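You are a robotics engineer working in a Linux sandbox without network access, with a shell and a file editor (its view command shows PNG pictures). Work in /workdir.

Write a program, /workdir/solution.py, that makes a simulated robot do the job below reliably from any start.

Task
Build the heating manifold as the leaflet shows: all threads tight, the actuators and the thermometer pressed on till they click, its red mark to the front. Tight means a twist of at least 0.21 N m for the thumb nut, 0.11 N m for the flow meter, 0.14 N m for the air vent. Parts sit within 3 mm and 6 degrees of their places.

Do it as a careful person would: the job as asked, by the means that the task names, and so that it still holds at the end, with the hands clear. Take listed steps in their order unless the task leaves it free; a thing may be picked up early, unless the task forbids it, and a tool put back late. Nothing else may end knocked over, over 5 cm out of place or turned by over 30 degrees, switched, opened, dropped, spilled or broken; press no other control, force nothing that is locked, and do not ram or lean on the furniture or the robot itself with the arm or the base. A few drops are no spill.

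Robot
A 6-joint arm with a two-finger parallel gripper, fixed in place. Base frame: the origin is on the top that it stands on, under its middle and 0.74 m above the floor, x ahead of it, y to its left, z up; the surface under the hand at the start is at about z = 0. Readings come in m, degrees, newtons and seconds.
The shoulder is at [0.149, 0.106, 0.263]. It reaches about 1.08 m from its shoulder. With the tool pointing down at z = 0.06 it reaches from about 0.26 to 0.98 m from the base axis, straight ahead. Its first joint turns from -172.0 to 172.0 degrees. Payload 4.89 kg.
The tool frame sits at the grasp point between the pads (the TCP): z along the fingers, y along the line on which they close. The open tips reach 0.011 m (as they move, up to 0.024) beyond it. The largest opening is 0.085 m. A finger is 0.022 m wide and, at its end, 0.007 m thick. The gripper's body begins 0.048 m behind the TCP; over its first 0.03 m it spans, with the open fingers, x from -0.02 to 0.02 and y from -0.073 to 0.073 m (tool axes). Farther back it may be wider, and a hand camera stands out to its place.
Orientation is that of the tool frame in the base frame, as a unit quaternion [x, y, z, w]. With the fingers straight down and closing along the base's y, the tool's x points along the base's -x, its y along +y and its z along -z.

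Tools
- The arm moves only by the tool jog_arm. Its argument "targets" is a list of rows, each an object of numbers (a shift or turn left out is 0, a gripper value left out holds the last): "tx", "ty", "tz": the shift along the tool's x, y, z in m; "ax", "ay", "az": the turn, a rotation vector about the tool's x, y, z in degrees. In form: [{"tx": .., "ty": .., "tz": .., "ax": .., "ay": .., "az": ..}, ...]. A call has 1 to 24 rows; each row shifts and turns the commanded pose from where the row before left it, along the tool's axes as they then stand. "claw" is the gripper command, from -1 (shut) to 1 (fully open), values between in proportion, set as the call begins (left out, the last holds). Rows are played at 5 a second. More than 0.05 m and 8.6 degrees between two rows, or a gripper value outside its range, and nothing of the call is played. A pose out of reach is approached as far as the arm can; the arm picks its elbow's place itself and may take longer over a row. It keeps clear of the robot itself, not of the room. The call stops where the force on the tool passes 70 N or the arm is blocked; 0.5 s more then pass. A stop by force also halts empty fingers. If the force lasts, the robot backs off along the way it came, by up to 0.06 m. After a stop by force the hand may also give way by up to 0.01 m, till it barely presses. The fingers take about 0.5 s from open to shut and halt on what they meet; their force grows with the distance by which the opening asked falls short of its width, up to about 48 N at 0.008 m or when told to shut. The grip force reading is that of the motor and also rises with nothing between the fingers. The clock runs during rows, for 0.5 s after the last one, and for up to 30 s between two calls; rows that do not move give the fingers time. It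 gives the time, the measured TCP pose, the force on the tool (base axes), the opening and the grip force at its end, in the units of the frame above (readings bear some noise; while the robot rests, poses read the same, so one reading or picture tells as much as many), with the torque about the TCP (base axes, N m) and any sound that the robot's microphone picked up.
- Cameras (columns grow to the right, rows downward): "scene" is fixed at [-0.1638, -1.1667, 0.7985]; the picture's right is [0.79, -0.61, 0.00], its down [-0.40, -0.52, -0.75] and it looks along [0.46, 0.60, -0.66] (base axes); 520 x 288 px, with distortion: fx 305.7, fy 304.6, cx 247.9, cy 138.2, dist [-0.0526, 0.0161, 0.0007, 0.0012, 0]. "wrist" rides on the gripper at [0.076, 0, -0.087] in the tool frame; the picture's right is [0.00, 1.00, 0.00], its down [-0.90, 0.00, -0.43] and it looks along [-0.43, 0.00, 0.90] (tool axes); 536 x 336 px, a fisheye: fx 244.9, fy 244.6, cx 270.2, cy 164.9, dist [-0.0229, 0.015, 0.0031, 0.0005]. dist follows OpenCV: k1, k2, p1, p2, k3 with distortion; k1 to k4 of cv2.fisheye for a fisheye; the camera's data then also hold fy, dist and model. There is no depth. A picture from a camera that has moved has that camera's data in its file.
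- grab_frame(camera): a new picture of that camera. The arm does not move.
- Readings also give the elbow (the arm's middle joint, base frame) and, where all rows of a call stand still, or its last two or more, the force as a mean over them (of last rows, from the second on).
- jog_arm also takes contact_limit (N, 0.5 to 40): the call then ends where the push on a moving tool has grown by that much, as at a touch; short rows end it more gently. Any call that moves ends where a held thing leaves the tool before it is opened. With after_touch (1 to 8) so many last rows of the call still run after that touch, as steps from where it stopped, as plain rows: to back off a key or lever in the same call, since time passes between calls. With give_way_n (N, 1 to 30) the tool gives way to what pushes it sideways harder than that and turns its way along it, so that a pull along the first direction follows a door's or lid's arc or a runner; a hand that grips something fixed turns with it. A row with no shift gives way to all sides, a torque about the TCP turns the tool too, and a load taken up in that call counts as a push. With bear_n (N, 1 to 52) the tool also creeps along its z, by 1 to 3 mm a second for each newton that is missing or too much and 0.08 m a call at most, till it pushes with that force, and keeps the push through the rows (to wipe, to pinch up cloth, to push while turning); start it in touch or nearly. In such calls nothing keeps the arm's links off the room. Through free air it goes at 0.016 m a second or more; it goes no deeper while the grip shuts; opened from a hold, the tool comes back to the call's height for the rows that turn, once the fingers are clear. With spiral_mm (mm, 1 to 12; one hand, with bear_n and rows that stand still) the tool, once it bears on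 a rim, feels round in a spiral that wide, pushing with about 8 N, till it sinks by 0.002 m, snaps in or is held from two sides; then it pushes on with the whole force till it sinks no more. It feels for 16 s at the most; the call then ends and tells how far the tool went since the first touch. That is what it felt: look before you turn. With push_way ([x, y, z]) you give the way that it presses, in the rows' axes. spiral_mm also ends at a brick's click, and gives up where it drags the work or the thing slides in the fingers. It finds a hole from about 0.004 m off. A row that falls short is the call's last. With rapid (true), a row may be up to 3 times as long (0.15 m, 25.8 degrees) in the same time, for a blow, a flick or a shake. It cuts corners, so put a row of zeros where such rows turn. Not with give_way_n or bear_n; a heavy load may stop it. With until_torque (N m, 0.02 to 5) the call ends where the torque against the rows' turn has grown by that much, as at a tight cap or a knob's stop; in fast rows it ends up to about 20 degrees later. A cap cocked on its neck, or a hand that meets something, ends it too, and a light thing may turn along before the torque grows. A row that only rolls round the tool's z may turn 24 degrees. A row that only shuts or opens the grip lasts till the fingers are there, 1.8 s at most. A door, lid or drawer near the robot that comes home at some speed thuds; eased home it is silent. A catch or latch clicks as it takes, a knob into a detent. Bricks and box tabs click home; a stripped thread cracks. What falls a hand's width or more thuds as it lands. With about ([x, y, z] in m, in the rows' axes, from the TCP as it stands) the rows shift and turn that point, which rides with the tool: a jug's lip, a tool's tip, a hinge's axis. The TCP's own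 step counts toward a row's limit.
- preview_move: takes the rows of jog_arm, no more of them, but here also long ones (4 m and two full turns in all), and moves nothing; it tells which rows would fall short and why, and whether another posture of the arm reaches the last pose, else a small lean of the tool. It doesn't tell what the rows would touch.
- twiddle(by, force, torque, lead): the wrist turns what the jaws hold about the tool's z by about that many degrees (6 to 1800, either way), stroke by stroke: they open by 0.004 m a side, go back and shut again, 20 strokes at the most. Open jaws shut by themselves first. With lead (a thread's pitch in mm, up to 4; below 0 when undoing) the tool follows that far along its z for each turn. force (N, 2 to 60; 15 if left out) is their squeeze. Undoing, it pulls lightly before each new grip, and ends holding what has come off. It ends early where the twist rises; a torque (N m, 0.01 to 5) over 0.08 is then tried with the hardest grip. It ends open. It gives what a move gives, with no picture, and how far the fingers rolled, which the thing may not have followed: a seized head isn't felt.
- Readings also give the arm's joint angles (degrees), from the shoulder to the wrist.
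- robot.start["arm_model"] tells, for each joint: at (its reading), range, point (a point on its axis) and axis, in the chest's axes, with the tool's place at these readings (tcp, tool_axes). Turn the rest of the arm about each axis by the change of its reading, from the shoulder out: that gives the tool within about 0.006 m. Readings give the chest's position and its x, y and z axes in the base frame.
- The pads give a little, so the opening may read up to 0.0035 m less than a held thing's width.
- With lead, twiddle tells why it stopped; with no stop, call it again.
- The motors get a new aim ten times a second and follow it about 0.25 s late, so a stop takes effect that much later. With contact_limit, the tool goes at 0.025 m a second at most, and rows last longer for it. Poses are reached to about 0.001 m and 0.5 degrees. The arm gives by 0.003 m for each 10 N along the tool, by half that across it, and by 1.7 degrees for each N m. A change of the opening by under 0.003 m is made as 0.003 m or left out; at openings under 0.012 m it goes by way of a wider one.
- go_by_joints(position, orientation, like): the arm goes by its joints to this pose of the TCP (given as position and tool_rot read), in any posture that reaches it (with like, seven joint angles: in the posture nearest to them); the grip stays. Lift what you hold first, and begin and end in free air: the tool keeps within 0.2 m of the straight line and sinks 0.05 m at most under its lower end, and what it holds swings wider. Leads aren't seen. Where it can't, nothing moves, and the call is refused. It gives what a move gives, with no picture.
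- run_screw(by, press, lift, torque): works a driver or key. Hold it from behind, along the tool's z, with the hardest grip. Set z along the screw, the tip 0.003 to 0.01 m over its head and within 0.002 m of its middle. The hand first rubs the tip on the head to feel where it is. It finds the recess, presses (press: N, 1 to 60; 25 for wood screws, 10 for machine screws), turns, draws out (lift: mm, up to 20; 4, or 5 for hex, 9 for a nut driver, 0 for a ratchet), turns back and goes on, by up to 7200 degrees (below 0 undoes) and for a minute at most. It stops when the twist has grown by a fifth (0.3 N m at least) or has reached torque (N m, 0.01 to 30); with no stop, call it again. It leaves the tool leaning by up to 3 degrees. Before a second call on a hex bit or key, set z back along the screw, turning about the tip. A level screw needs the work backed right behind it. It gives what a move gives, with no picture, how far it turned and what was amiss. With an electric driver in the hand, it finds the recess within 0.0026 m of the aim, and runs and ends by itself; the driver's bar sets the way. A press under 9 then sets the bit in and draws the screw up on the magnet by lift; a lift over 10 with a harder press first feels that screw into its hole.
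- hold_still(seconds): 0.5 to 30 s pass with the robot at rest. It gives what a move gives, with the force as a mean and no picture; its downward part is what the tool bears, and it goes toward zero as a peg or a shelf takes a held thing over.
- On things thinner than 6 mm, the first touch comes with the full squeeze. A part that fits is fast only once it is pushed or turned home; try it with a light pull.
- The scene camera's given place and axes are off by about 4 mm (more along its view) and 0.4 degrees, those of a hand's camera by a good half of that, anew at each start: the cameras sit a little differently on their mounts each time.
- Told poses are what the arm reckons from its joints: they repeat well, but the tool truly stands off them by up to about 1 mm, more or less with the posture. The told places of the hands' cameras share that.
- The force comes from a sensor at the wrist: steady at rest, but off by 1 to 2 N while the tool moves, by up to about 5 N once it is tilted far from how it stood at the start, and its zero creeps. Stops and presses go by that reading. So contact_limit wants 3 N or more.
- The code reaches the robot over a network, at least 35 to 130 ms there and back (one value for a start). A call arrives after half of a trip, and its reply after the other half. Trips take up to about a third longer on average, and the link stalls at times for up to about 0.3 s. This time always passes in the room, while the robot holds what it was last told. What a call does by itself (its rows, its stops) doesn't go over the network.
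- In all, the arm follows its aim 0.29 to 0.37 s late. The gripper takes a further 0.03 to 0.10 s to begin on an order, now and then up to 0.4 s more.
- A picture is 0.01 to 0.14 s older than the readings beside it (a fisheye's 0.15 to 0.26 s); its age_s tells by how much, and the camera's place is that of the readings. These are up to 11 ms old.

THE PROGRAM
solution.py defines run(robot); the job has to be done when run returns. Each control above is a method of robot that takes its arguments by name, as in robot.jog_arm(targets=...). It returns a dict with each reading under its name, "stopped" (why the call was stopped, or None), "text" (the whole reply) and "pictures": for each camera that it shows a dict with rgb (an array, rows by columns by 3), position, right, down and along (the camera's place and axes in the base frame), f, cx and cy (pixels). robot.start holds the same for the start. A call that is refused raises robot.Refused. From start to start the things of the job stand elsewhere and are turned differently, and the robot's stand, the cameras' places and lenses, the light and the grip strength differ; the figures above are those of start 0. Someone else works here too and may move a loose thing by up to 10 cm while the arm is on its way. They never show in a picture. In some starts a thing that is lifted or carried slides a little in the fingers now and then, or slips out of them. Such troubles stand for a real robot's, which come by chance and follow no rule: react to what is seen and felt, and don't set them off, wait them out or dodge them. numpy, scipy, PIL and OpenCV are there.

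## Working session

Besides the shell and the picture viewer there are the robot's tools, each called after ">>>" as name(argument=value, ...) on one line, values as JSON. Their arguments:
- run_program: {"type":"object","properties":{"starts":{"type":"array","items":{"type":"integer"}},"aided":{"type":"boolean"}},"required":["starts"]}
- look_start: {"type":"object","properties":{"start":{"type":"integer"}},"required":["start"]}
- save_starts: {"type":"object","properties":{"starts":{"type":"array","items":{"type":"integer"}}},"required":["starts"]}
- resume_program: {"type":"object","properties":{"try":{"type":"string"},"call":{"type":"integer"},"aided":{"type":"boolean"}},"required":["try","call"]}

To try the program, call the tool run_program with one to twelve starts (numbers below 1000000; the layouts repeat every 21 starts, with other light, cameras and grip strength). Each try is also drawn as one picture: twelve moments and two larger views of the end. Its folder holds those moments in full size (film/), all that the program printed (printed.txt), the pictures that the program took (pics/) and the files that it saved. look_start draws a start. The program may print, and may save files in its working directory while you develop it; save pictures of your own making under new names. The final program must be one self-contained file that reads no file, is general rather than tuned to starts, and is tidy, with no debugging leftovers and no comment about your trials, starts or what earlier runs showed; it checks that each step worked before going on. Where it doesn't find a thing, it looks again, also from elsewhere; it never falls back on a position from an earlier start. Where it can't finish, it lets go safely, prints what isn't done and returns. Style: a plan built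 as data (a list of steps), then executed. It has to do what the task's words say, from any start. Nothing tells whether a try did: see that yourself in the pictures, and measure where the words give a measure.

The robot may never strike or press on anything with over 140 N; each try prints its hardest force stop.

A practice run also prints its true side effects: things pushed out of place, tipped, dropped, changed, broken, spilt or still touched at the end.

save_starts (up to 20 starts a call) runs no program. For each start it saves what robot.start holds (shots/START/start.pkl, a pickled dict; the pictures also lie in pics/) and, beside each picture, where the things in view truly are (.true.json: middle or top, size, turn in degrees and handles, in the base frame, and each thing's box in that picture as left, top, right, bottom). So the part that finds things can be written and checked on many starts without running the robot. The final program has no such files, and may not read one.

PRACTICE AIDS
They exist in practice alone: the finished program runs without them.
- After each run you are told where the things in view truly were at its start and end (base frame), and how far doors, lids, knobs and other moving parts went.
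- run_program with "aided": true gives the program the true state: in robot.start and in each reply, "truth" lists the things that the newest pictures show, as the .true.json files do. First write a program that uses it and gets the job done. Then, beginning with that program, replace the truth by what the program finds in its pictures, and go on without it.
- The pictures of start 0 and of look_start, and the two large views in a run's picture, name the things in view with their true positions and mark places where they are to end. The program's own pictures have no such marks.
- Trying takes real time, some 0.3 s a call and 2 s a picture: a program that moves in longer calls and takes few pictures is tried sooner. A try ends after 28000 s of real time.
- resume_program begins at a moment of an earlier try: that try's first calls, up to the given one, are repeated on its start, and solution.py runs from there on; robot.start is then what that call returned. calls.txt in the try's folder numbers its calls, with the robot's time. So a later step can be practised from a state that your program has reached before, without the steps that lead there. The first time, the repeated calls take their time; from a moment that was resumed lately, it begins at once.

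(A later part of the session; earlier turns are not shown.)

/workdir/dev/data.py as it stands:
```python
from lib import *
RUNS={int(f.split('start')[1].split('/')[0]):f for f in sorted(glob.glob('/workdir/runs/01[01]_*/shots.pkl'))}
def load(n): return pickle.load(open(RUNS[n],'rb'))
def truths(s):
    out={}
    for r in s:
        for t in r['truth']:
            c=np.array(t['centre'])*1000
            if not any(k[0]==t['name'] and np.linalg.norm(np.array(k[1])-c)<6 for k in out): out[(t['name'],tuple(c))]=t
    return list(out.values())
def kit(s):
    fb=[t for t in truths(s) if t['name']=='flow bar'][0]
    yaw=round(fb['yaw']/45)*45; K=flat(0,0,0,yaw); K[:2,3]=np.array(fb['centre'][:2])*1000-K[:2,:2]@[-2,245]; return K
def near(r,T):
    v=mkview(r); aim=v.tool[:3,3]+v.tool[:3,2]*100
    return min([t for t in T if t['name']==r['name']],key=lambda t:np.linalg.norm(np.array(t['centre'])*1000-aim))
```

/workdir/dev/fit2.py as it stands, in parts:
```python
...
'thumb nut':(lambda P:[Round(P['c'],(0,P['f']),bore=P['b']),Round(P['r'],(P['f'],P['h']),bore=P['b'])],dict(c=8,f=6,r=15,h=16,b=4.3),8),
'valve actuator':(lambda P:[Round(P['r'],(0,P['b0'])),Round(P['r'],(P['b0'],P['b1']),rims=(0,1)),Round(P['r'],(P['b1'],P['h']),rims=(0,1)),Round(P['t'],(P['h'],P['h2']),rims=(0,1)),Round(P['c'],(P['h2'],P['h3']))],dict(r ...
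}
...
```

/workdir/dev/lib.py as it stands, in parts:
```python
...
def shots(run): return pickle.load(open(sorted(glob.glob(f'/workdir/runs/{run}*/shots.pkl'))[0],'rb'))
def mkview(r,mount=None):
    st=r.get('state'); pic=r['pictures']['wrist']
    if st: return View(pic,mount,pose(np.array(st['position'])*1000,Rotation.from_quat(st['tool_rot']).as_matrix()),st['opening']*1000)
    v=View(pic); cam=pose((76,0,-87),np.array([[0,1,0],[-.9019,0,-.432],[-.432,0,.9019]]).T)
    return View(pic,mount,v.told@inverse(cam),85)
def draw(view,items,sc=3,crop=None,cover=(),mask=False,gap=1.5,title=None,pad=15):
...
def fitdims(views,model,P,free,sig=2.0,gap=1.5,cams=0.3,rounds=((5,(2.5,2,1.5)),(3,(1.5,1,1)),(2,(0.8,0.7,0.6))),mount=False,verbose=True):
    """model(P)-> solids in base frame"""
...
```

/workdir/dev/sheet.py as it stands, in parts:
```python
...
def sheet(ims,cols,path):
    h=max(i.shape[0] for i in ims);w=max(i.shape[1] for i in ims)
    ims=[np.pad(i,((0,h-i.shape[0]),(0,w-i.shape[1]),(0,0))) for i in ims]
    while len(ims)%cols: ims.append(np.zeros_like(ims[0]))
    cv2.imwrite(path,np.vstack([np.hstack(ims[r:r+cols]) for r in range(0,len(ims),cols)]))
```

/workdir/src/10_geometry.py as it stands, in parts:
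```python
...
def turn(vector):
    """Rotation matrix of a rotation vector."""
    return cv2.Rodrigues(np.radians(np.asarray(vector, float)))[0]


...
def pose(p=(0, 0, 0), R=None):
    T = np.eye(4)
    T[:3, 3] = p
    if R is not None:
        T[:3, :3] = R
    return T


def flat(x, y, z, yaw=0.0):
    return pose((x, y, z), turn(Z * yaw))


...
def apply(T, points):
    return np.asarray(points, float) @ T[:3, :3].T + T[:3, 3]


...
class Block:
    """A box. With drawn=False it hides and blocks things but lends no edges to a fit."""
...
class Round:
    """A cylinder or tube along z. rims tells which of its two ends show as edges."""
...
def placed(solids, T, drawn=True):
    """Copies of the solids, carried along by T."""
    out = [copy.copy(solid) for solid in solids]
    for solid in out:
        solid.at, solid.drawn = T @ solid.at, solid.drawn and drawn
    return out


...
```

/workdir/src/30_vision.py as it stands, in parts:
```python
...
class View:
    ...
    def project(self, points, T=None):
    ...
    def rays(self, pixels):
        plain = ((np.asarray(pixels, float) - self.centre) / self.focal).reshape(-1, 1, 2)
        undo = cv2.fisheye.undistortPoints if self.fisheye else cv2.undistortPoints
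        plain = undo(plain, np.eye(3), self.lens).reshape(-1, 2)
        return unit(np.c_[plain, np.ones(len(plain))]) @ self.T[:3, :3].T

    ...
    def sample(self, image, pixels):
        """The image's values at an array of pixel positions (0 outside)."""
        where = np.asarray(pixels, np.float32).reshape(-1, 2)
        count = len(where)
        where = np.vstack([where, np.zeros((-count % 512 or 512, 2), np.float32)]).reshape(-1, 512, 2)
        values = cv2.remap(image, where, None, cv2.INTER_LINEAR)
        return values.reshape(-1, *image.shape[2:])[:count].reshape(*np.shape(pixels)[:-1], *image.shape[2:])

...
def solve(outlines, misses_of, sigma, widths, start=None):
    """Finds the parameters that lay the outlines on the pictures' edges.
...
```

View /workdir/v/m0.png

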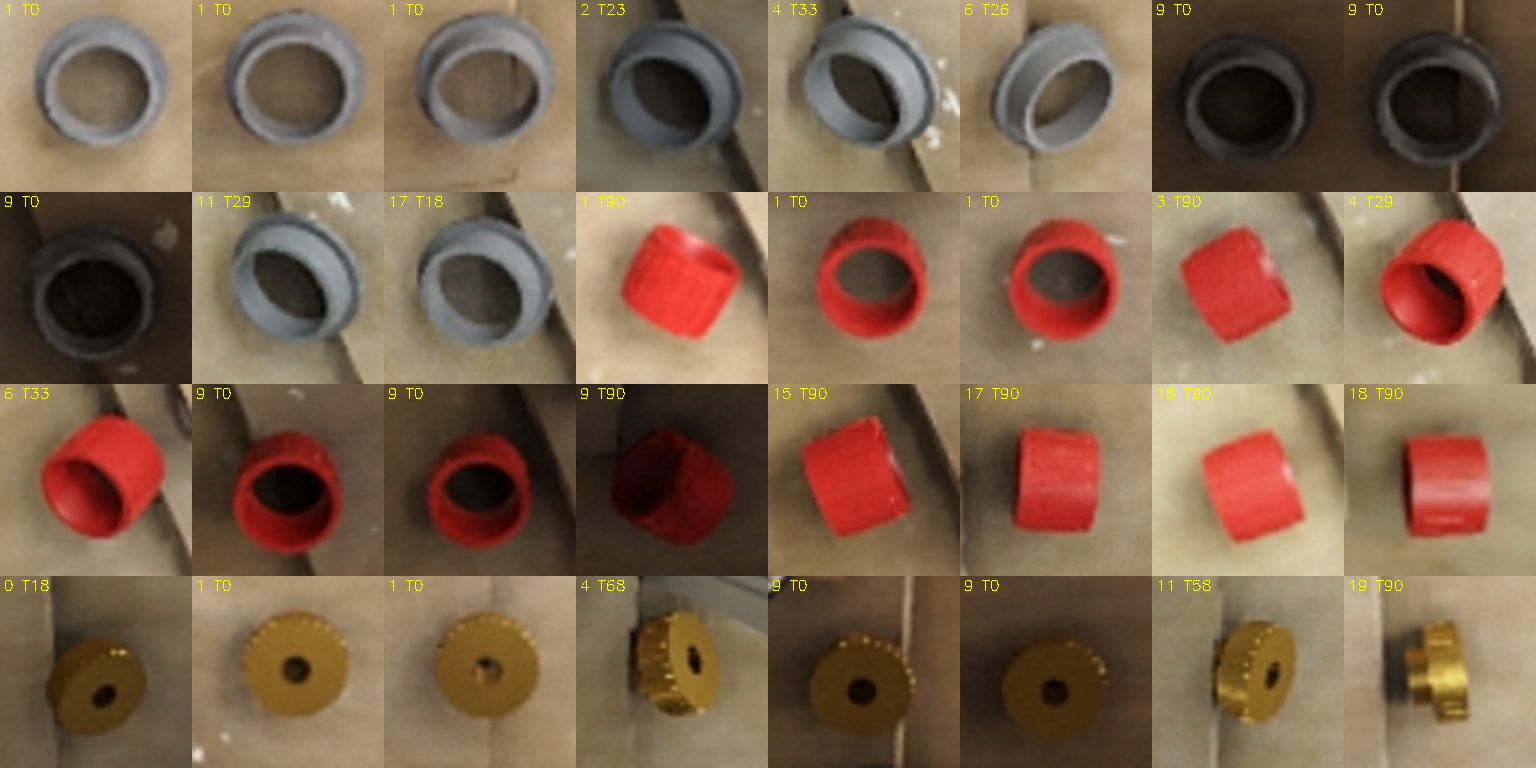

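```bash
cd /workdir/dev; sed -i 's/\[:count\].reshape(\*np.shape(pixels)\[:-1\], \*image.shape\[2:\])/[:count].reshape(np.shape(pixels)[:-1] + image.shape[2:])/' ../src/30_vision.py; python fit2.py
```

```text
Traceback (most recent call last):
  File "/workdir/dev/fit2.py", line 21, in <module>
    P=fitdims(V,model,P,list(P),sig=1,gap=1.2,rounds=((3,(1.5,1,1)),(2,(0.8,0.7,0.6))),verbose=False)
  File "/workdir/dev/lib.py", line 44, in fitdims
    d.append((np.vstack(pts([(s,gap) for s in model(Q) if s.drawn],v))-p0)[o.keep]/1e-3)
                        ~~~^^^^^^^^^^^^^^^^^^^^^^^^^^^^^^^^^^^^^^^^^^
  File "/workdir/dev/lib.py", line 28, in pts
    return [apply(s.at,s.edges(apply(inverse(s.at),v.eye),g)[0]) for s,g in solids]
                       ~~~~~~~^^^^^^^^^^^^^^^^^^^^^^^^^^^^^^
  File "/workdir/src/10_geometry.py", line 158, in edges
    zs = spread(*self.zs, gap)
  File "/workdir/dev/lib.py", line 42, in rep
    m=next(it); return a+(np.arange(m)+.5)*(b-a)/m
StopIteration
```

View /workdir/v/m0.png

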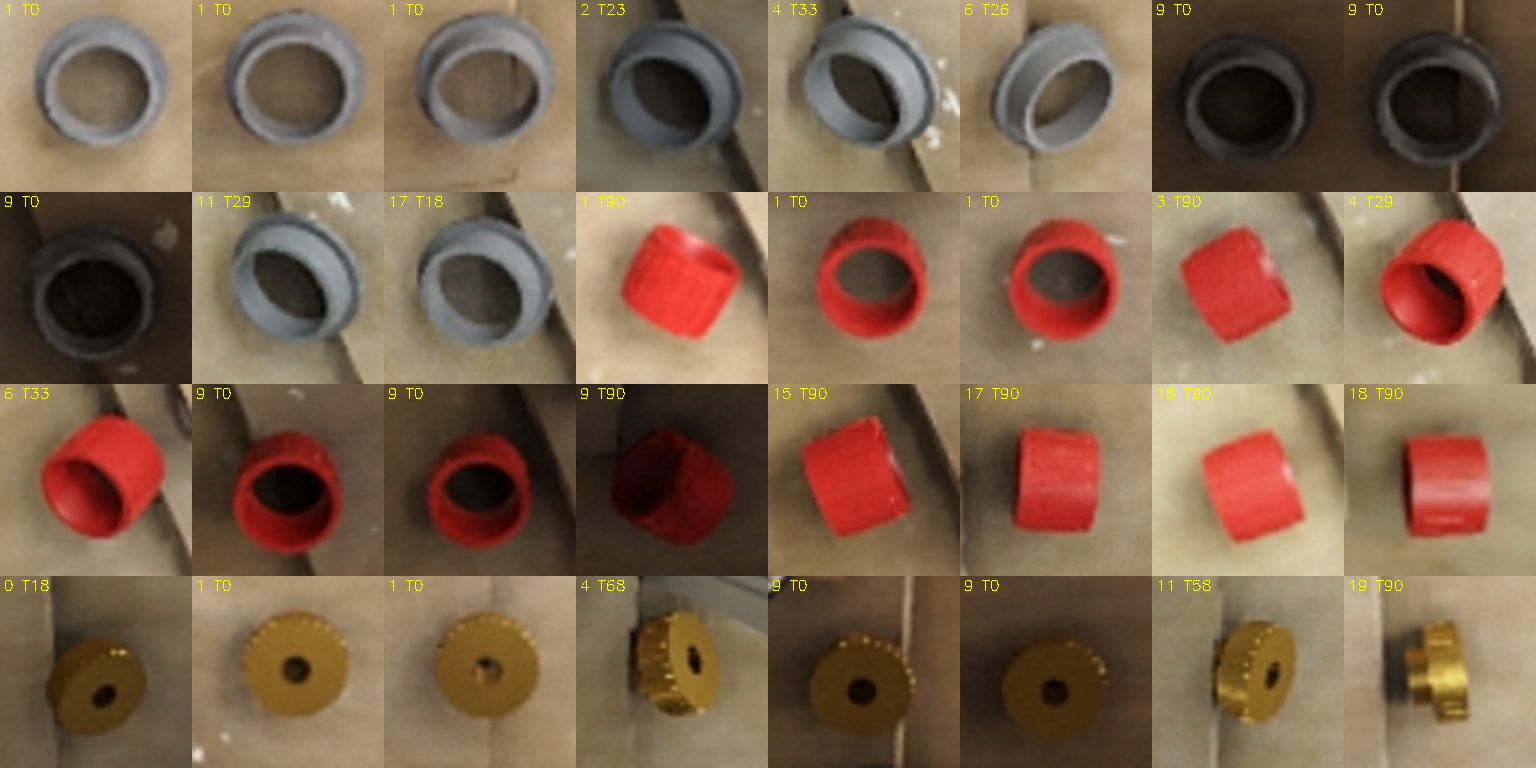

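```bash
cd /workdir/dev; sed -i 's/b0=13,b1=15.5/b0=13.1,b1=15.3/' fit2.py; python fit2.py 2>&1 | tail -8
```

```text
lock ring ['r', 'h', 'b'] [14.96 21.48 12.22] [0.13 0.59 0.19] 23
adapter ring ['R', 'f', 'r', 'h', 'b'] [21.6   1.26 17.41 11.66 14.8 ] [0.12 0.58 0.08 0.27 0.11] 26
thumb nut ['c', 'f', 'r', 'h', 'b'] [ 8.    6.76 14.91 15.8   3.6 ] [0.21 1.52 0.1  0.41 0.15] 16
valve actuator ['r', 'b0', 'b1', 'h', 't', 'h2', 'c', 'h3'] [21.7  16.01 16.01 43.14 19.21 47.34  8.64 50.61] [0.08 0.15 0.14 0.36 0.06 0.13 0.07 0.13] 20
clamp strap w l f h b k [12.18 67.3  10.96 11.54  3.63 64.63] [0.07 0.17 0.74 0.65 0.13 0.83] 11
```

View /workdir/v/m0.png

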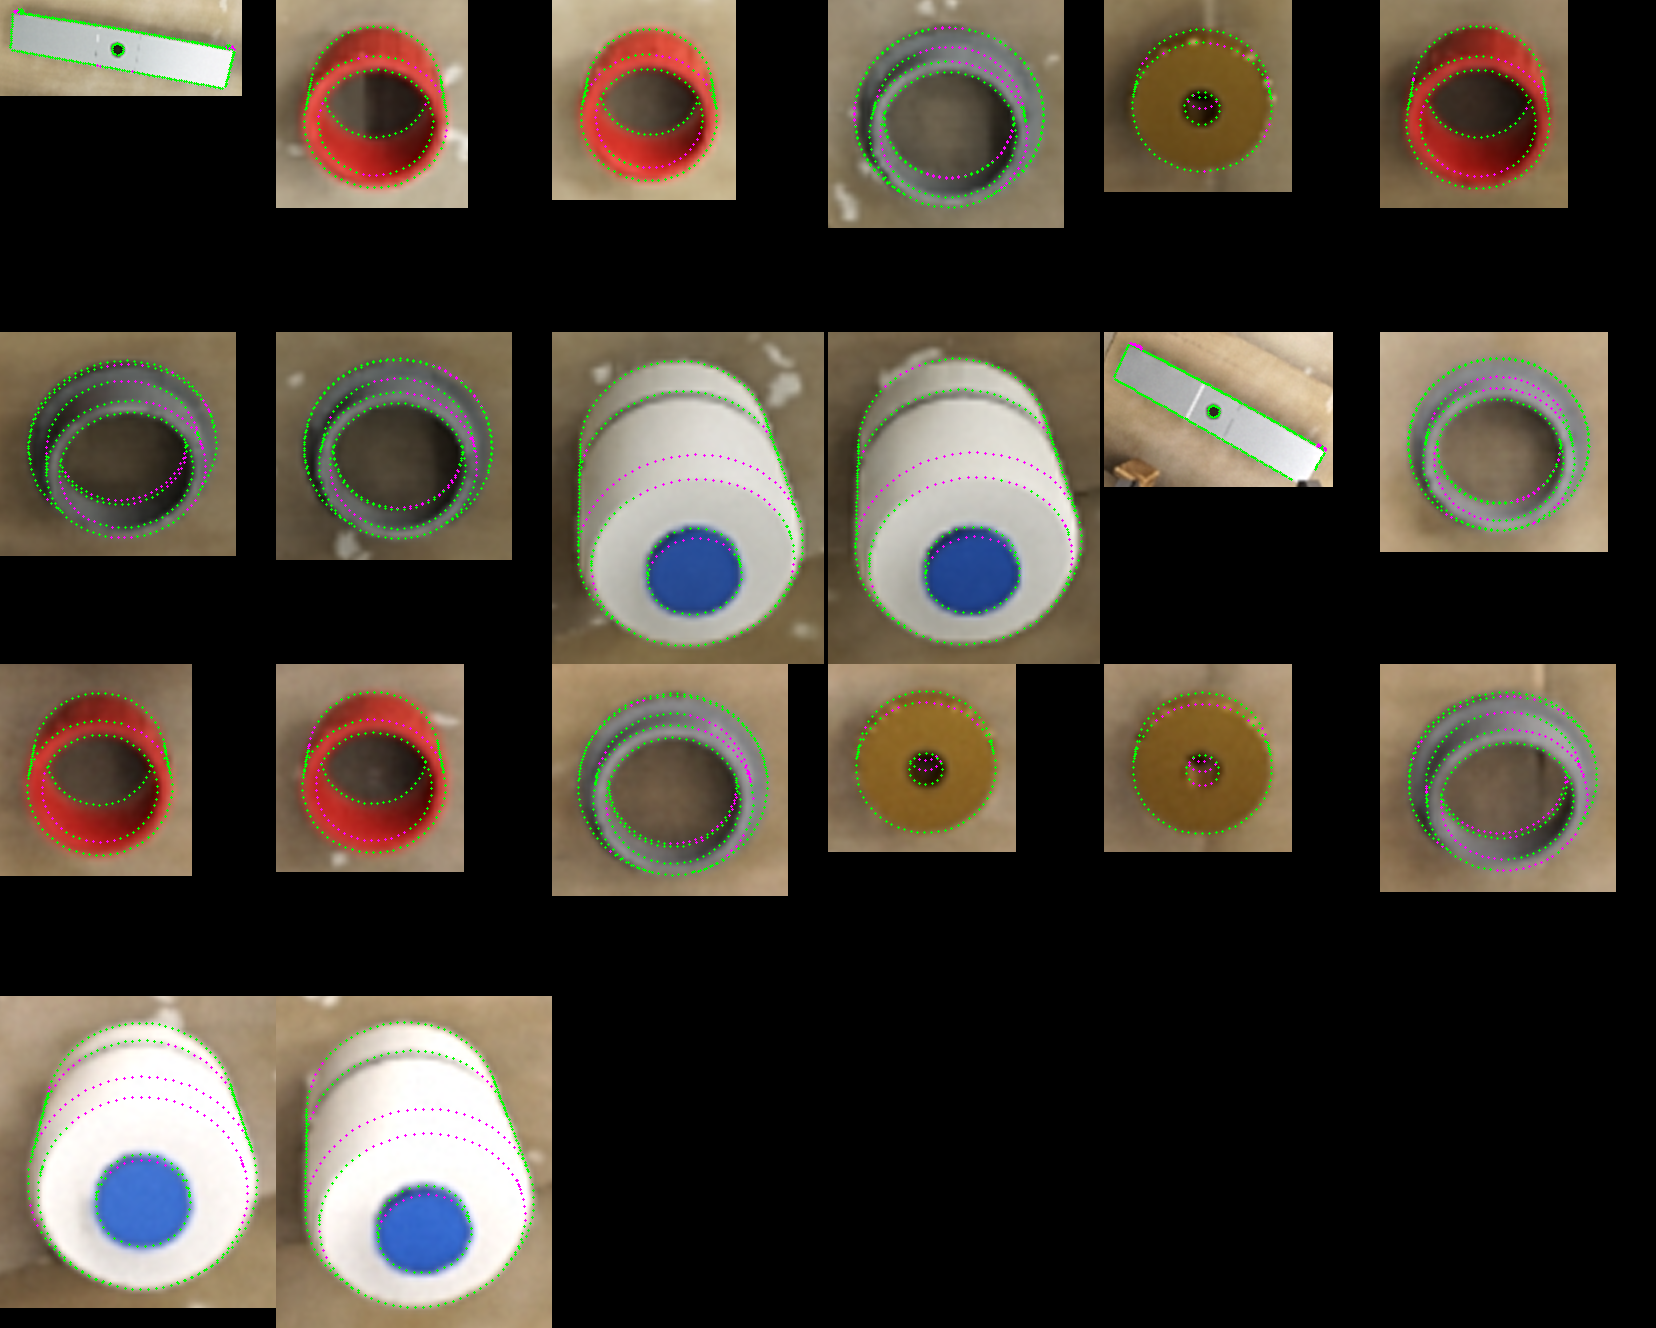

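```bash
cd /workdir/dev; cat > fit3.py <<'E'
from data import *
cal=pickle.load(open('cal.pkl','rb')); M=cal[0][1]; K=flat(320,-520,0)
s4=shots('004');s8=shots('008');s9=shots('009');s=load(0)
V=[mkview(r,M) for r in [s4[i] for i in(10,11,12,13,5)]+s[3:6]]
def rack(P):
    S=[Block((-P['rx'],P['rx']),(P['y']-P['ry'],P['y']+P['ry']),(12,P['rz']))]
    for x in(-120,-60,0): S+=placed([Round(P['hr'],(8,P['k0'])),Round(P['kr'],(P['k0'],P['k1'])),Round(P['gr'],(P['k1'],P['g1']))],flat(x,P['y'],19))
    S+=placed([Round(P['hr2'],(8,P['v0'])),Round(P['vr'],(P['v0'],P['v1'])),Round(P['cr'],(P['v1'],P['c1']))],flat(60,P['y'],19))
    S+=placed([Round(P['dr'],(P['d0'],P['d1']),bore=P['db'])],flat(120,P['y'],0))
    return placed(S,flat(P['X'],-520,0))
P=dict(X=320,y=-195,rx=145,ry=12,rz=27,hr=10,k0=13,kr=11,k1=33,gr=7,g1=62,hr2=10,v0=13,vr=15,v1=49,cr=4.5,c1=59,dr=20,d0=29,d1=41,db=18.5)
for i in range(2): P=fitdims(V,rack,P,list(P),sig=1.5)
ims=[draw(V[i],[(rack(P),np.eye(4))],sc=3,crop='auto',pad=6) for i in(0,1,2,3)]
sheet(ims,1,'../v/m0.png')
def big(r,c,sc=4): return cv2.resize(r['pictures']['wrist']['rgb'][c[0]:c[1],c[2]:c[3],::-1],None,fx=sc,fy=sc,interpolation=cv2.INTER_CUBIC)
sheet([big(s8[19],(150,280,220,320)),big(s8[26],(150,290,220,320)),big(s9[2],(150,280,220,320)),big(s4[16],(140,250,240,340))],4,'../v/m1.png')
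E
python fit3.py
```

```text
{'X': 319.87, 'y': -195.57, 'rx': 144.6, 'ry': 14.07, 'rz': 26.48, 'hr': 9.79, 'k0': 15.28, 'kr': 10.57, 'k1': 31.53, 'gr': 6.96, 'g1': 59.71, 'hr2': 10.26, 'v0': 15.49, 'vr': 14.94, 'v1': 47.55, 'cr': 4.25, 'c1': 57.76, 'dr': 20.28, 'd0': 30.35, 'd1': 39.71, 'db': 20.29}
{'X': 319.87, 'y': -195.58, 'rx': 144.62, 'ry': 14.07, 'rz': 26.46, 'hr': 9.8, 'k0': 15.27, 'kr': 10.57, 'k1': 31.52, 'gr': 6.96, 'g1': 59.71, 'hr2': 10.27, 'v0': 17.83, 'vr': 14.95, 'v1': 47.55, 'cr': 4.25, 'c1': 57.75, 'dr': 20.29, 'd0': 30.35, 'd1': 39.65, 'db': 20.29}
```

View /workdir/v/m0.png

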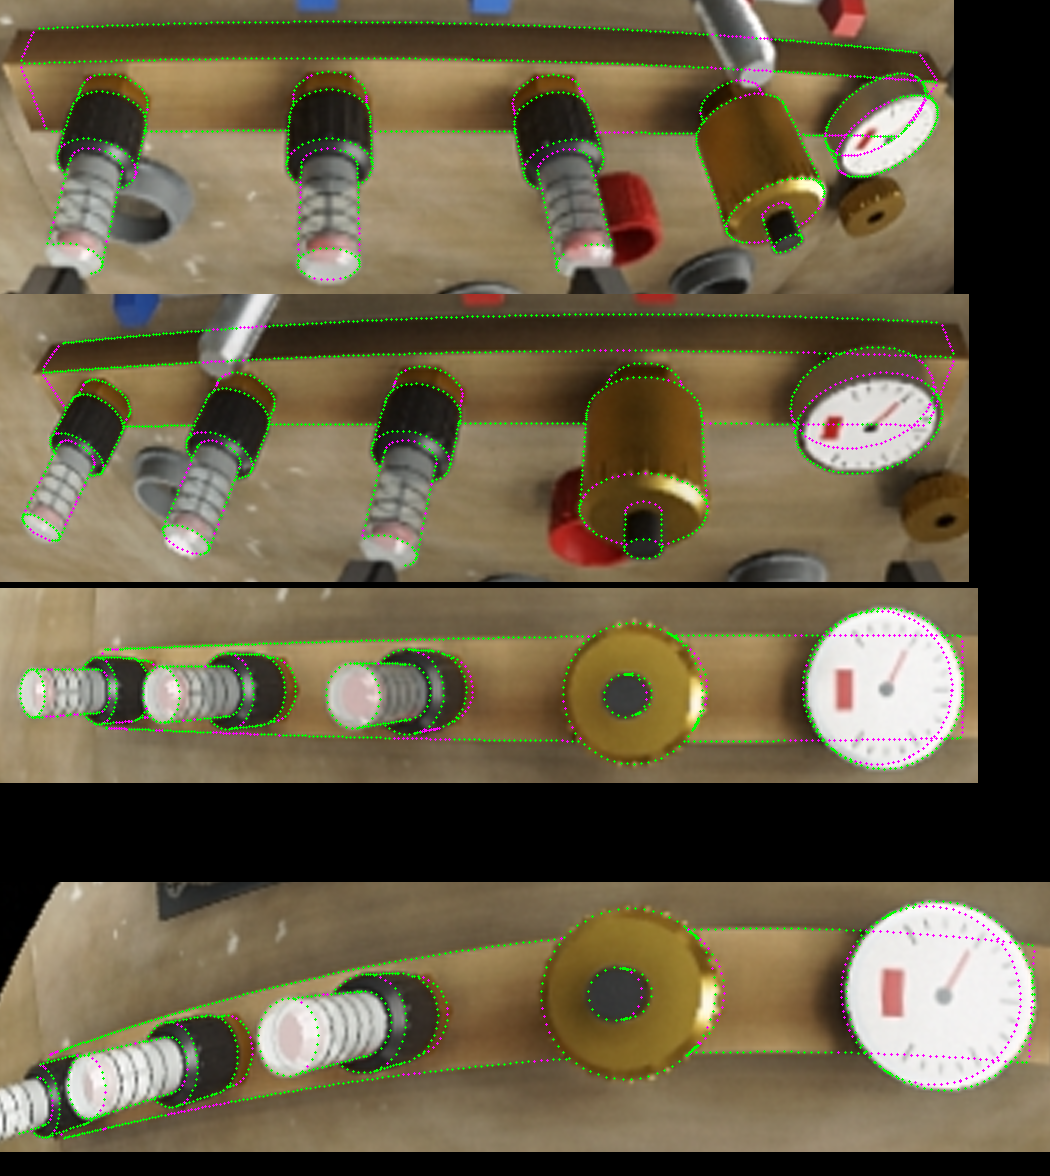

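View /workdir/v/m1.png

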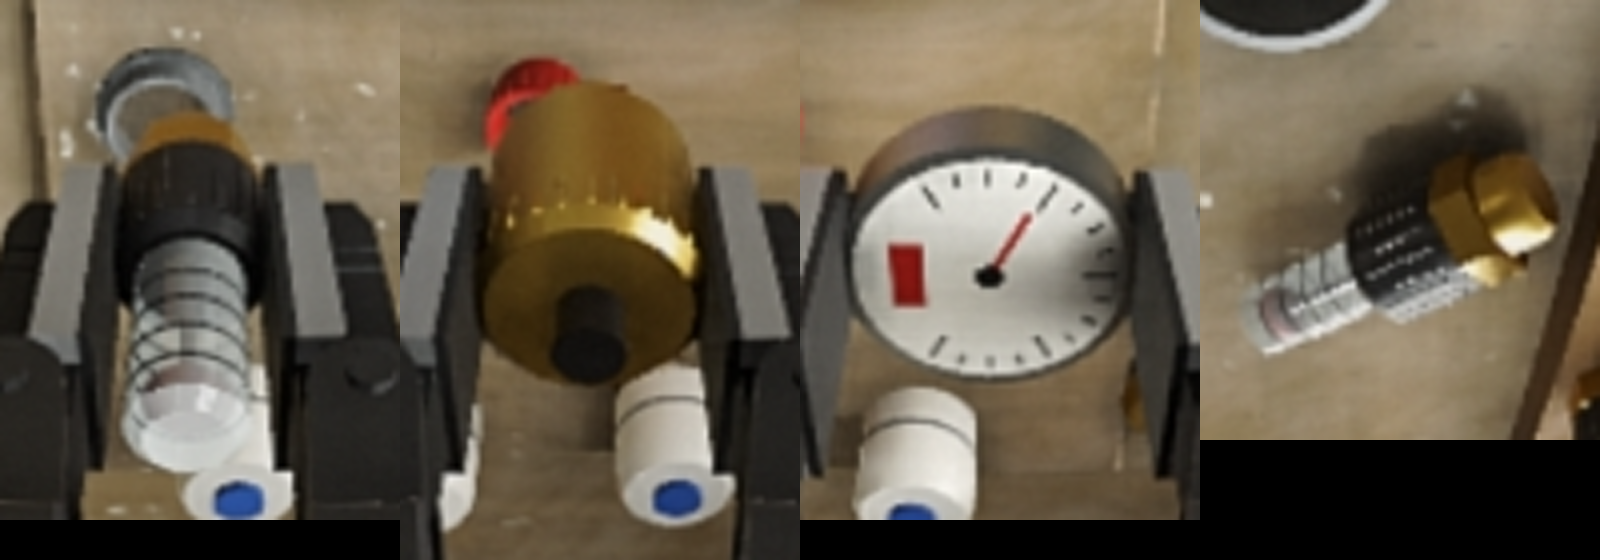

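```bash
cd /workdir/dev; cat >> data.py <<'E'
def plane(v,K,z,x0,x1,y0,y1,sc=1.5,step=50,title=''):
    U,W=np.meshgrid(np.arange(x0,x1,1/sc),np.arange(y1,y0,-1/sc))
    m=v.project(apply(K,np.dstack([U,W,0*U+z]))).astype(np.float32)
    im=cv2.remap(v.rgb[...,::-1],m,None,cv2.INTER_CUBIC); g=im.copy()
    for u in range(int(np.ceil(x0/step))*step,int(x1),step):
        x=int((u-x0)*sc); cv2.line(g,(x,0),(x,9999),(0,255,0),1); cv2.putText(g,str(u),(x+2,im.shape[0]-4),0,0.4,(255,0,255),1); cv2.putText(im,str(u),(x+2,im.shape[0]-4),0,0.4,(255,0,255),1)
    for u in range(int(np.ceil(y0/step))*step,int(y1),step):
        y=int((y1-u)*sc); cv2.line(g,(0,y),(9999,y),(0,255,0),1); cv2.putText(g,str(u),(2,y-2),0,0.4,(255,0,255),1); cv2.putText(im,str(u),(2,y-2),0,0.4,(255,0,255),1)
    return cv2.addWeighted(im,0.75,g,0.25,0)
cal=pickle.load(open('/workdir/dev/cal.pkl','rb'))
E
python - <<'E'
from data import *
s=load(18);K,M=cal[18];V=[mkview(r,M) for r in s]
sheet([plane(V[1],K,0,-500,450,200,800,0.85),plane(V[4],K,0,-500,450,-700,-100,0.85),plane(V[2],K,12,-220,220,150,480,1.8),plane(V[5],K,12,-220,220,-480,-150,1.8)],2,'../v/m0.png')
s=shots('013_start2');M=cal[2][1]
sheet([cv2.resize(r['pictures']['wrist']['rgb'][40:240,150:450,::-1],None,fx=2.5,fy=2.5,interpolation=cv2.INTER_CUBIC) for r in s],2,'../v/m1.png')
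E
```

```text
(no output)
```

View /workdir/v/m0.png

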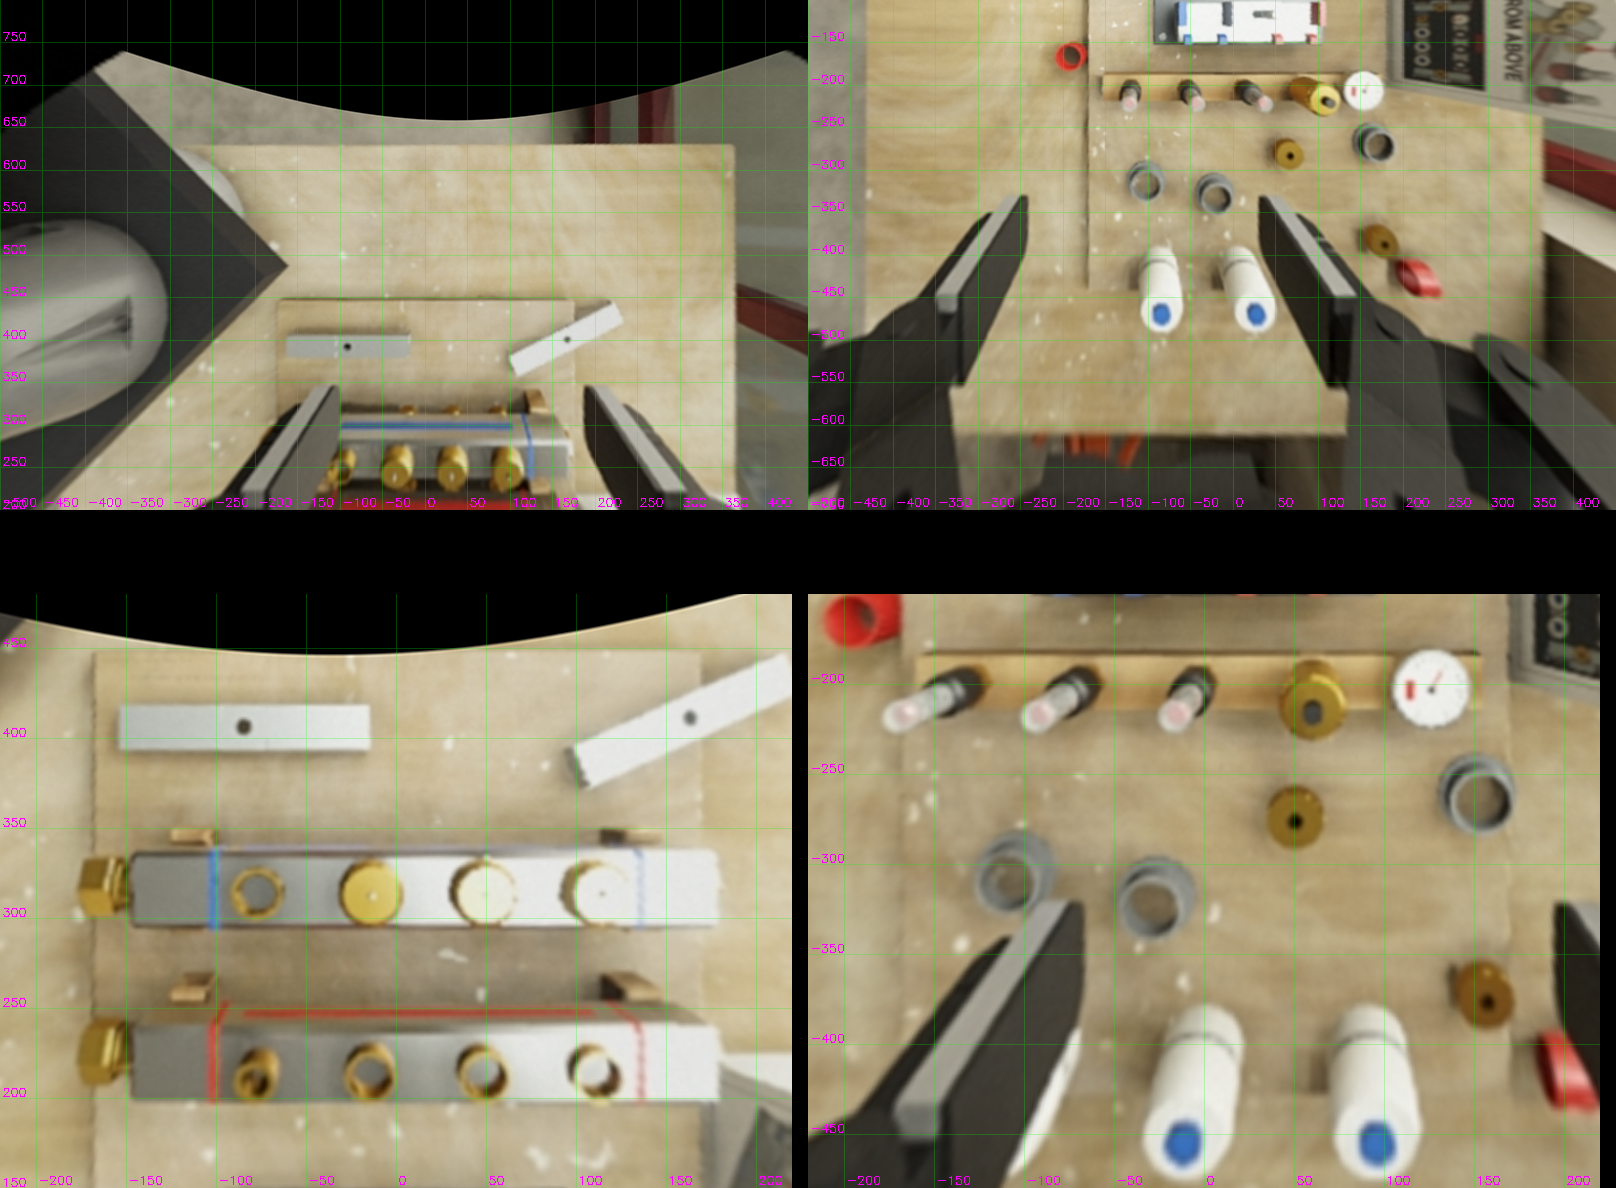

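View /workdir/v/m1.png

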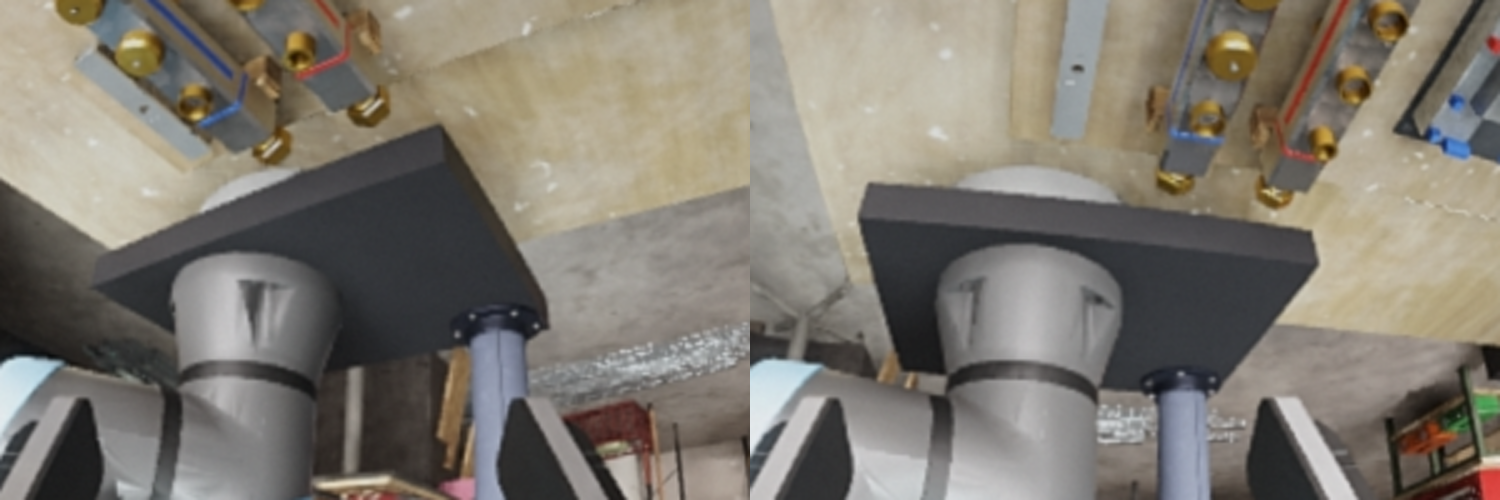

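```bash
cd /workdir/dev; python - <<'E'
from data import *
s=shots('013_start2');M=cal[2][1];V=[mkview(r,M) for r in s]
def tri(a,b):
    A=np.zeros((3,3));B=np.zeros(3)
    for v,p in zip(V,(a,(b[0]-750,b[1]))):
        d=v.rays([[p[0]/2.5+150,p[1]/2.5+40]])[0];P=np.eye(3)-np.outer(d,d);A+=P;B+=P@v.eye
    return np.round(np.linalg.solve(A,B))
print('corner R top',tri((444,161),(1318,263)),'bottom',tri((441,124),(1311,230)),'corner L top',tri((94,287),(860,217)),'far R',tri((548,330),(1220,392)),'ped',tri((250,172),(1038,166)))
s=shots('003');V=[mkview(r,cal[0][1]) for r in s]
s=load(18);K,M=cal[18];V=[mkview(r,M) for r in s]
def bars(P):
    out=[]
    for y,kind in ((P['y0'],0),(P['y1'],1)):
        w=P['w'];S=[Block((-w,w),(-P['L'],P['L']),(P['z0'],P['z1']))]
        for e in (-1,1): S+=[Block((-w-.01,w+.01),(e*P['b0'],e*P['b1']),(P['z0'],P['z1']+.01)),Block((e*(w+.02),e*(w+.02)),(-P['sl'],P['sl']),(P['s0'],P['s1']))]
        S+=[Round(P['ur'],(P['u0'],P['u1']),at=pose((0,0,53),turn(-90*X)))]
        for k in range(4):
            at=pose((0,P['p0']-k*P['pitch'],0))
            if kind==0 and k==0: S+=[Round(P['wr'],(71,P['wz']),bore=P['wb'],at=at)]
            elif kind==0: S+=[Round(P['mr'],(71,P['mz']),bore=P['mb'],at=at)]
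            elif k==0: S+=[Round(P['ar'],(71,P['az']),bore=P['ab'],at=at)]
            else: S+=[Round(P['vr'],(71,P['vz']),at=at),Round(P['vr2'],(P['vz'],P['vz2']),rims=(0,1),at=at)]
        out+=placed(S,K@flat(P['x'],y,0,90))
    return out
for n in (18,1,3):
    s=load(n);K,M=cal[n];V=[mkview(r,M) for r in s if r['name'] in('flow bar','return bar','clamp strap')]+[mkview(s[2],M)]
    P=dict(x=7.5,y0=245,y1=325,w=18,L=135,z0=36,z1=70,b0=98.7,b1=102,sl=87,s0=49,s1=57,p0=75,pitch=50,wr=9,wz=87,wb=5.5,mr=11,mz=81,mb=8.5,ar=11,az=81,ab=8.5,vr=14.5,vz=77,vr2=12.5,vz2=80,ur=15,u0=146,u1=160)
    for i in range(2): P=fitdims(V,bars,P,list(P),sig=1,verbose=i)
sheet([draw(v,[(bars(P),np.eye(4))],sc=2,crop='auto') for v in V[-3:]],2,'../v/m0.png')
E
```

```text
corner R top [ 150. -216.   99.] bottom [ 150. -216.   66.] corner L top [147. 129.  98.] far R [ -98. -218.  107.] ped [ 89.   3. -23.]
{'x': 7.91, 'y0': 244.51, 'y1': 324.84, 'w': 18.1, 'L': 135.91, 'z0': 37.16, 'z1': 67.79, 'b0': 99.87, 'b1': 99.88, 'sl': 85.96, 's0': 48.82, 's1': 56.64, 'p0': 75.86, 'pitch': 50.27, 'wr': 8.93, 'wz': 86.06, 'wb': 5.46, 'mr': 11.06, 'mz': 80.81, 'mb': 8.74, 'ar': 11.3, 'az': 80.83, 'ab': 8.67, 'vr': 14.31, 'vz': 79.16, 'vr2': 12.25, 'vz2': 82.9, 'ur': 13.06, 'u0': 146.18, 'u1': 160.8}
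{'x': 8.63, 'y0': 244.08, 'y1': 324.24, 'w': 18.05, 'L': 135.07, 'z0': 37.37, 'z1': 67.93, 'b0': 100.73, 'b1': 100.7, 'sl': 86.66, 's0': 48.83, 's1': 56.72, 'p0': 76.47, 'pitch': 50.19, 'wr': 8.86, 'wz': 86.35, 'wb': 5.59, 'mr': 11.09, 'mz': 80.68, 'mb': 8.74, 'ar': 11.24, 'az': 81.15, 'ab': 8.64, 'vr': 14.07, 'vz': 70.92, 'vr2': 12.27, 'vz2': 82.92, 'ur': 13.32, 'u0': 146.73, 'u1': 161.4}
{'x': 8.65, 'y0': 244.43, 'y1': 324.5, 'w': 18.06, 'L': 134.63, 'z0': 38.01, 'z1': 68.61, 'b0': 100.18, 'b1': 100.18, 'sl': 86.54, 's0': 49.3, 's1': 57.32, 'p0': 76.53, 'pitch': 50.11, 'wr': 8.77, 'wz': 86.33, 'wb': 5.62, 'mr': 10.49, 'mz': 79.71, 'mb': 9.25, 'ar': 11.17, 'az': 81.54, 'ab': 8.81, 'vr': 13.97, 'vz': 71.23, 'vr2': 12.16, 'vz2': 83.58, 'ur': 13.25, 'u0': 146.68, 'u1': 161.45}
```

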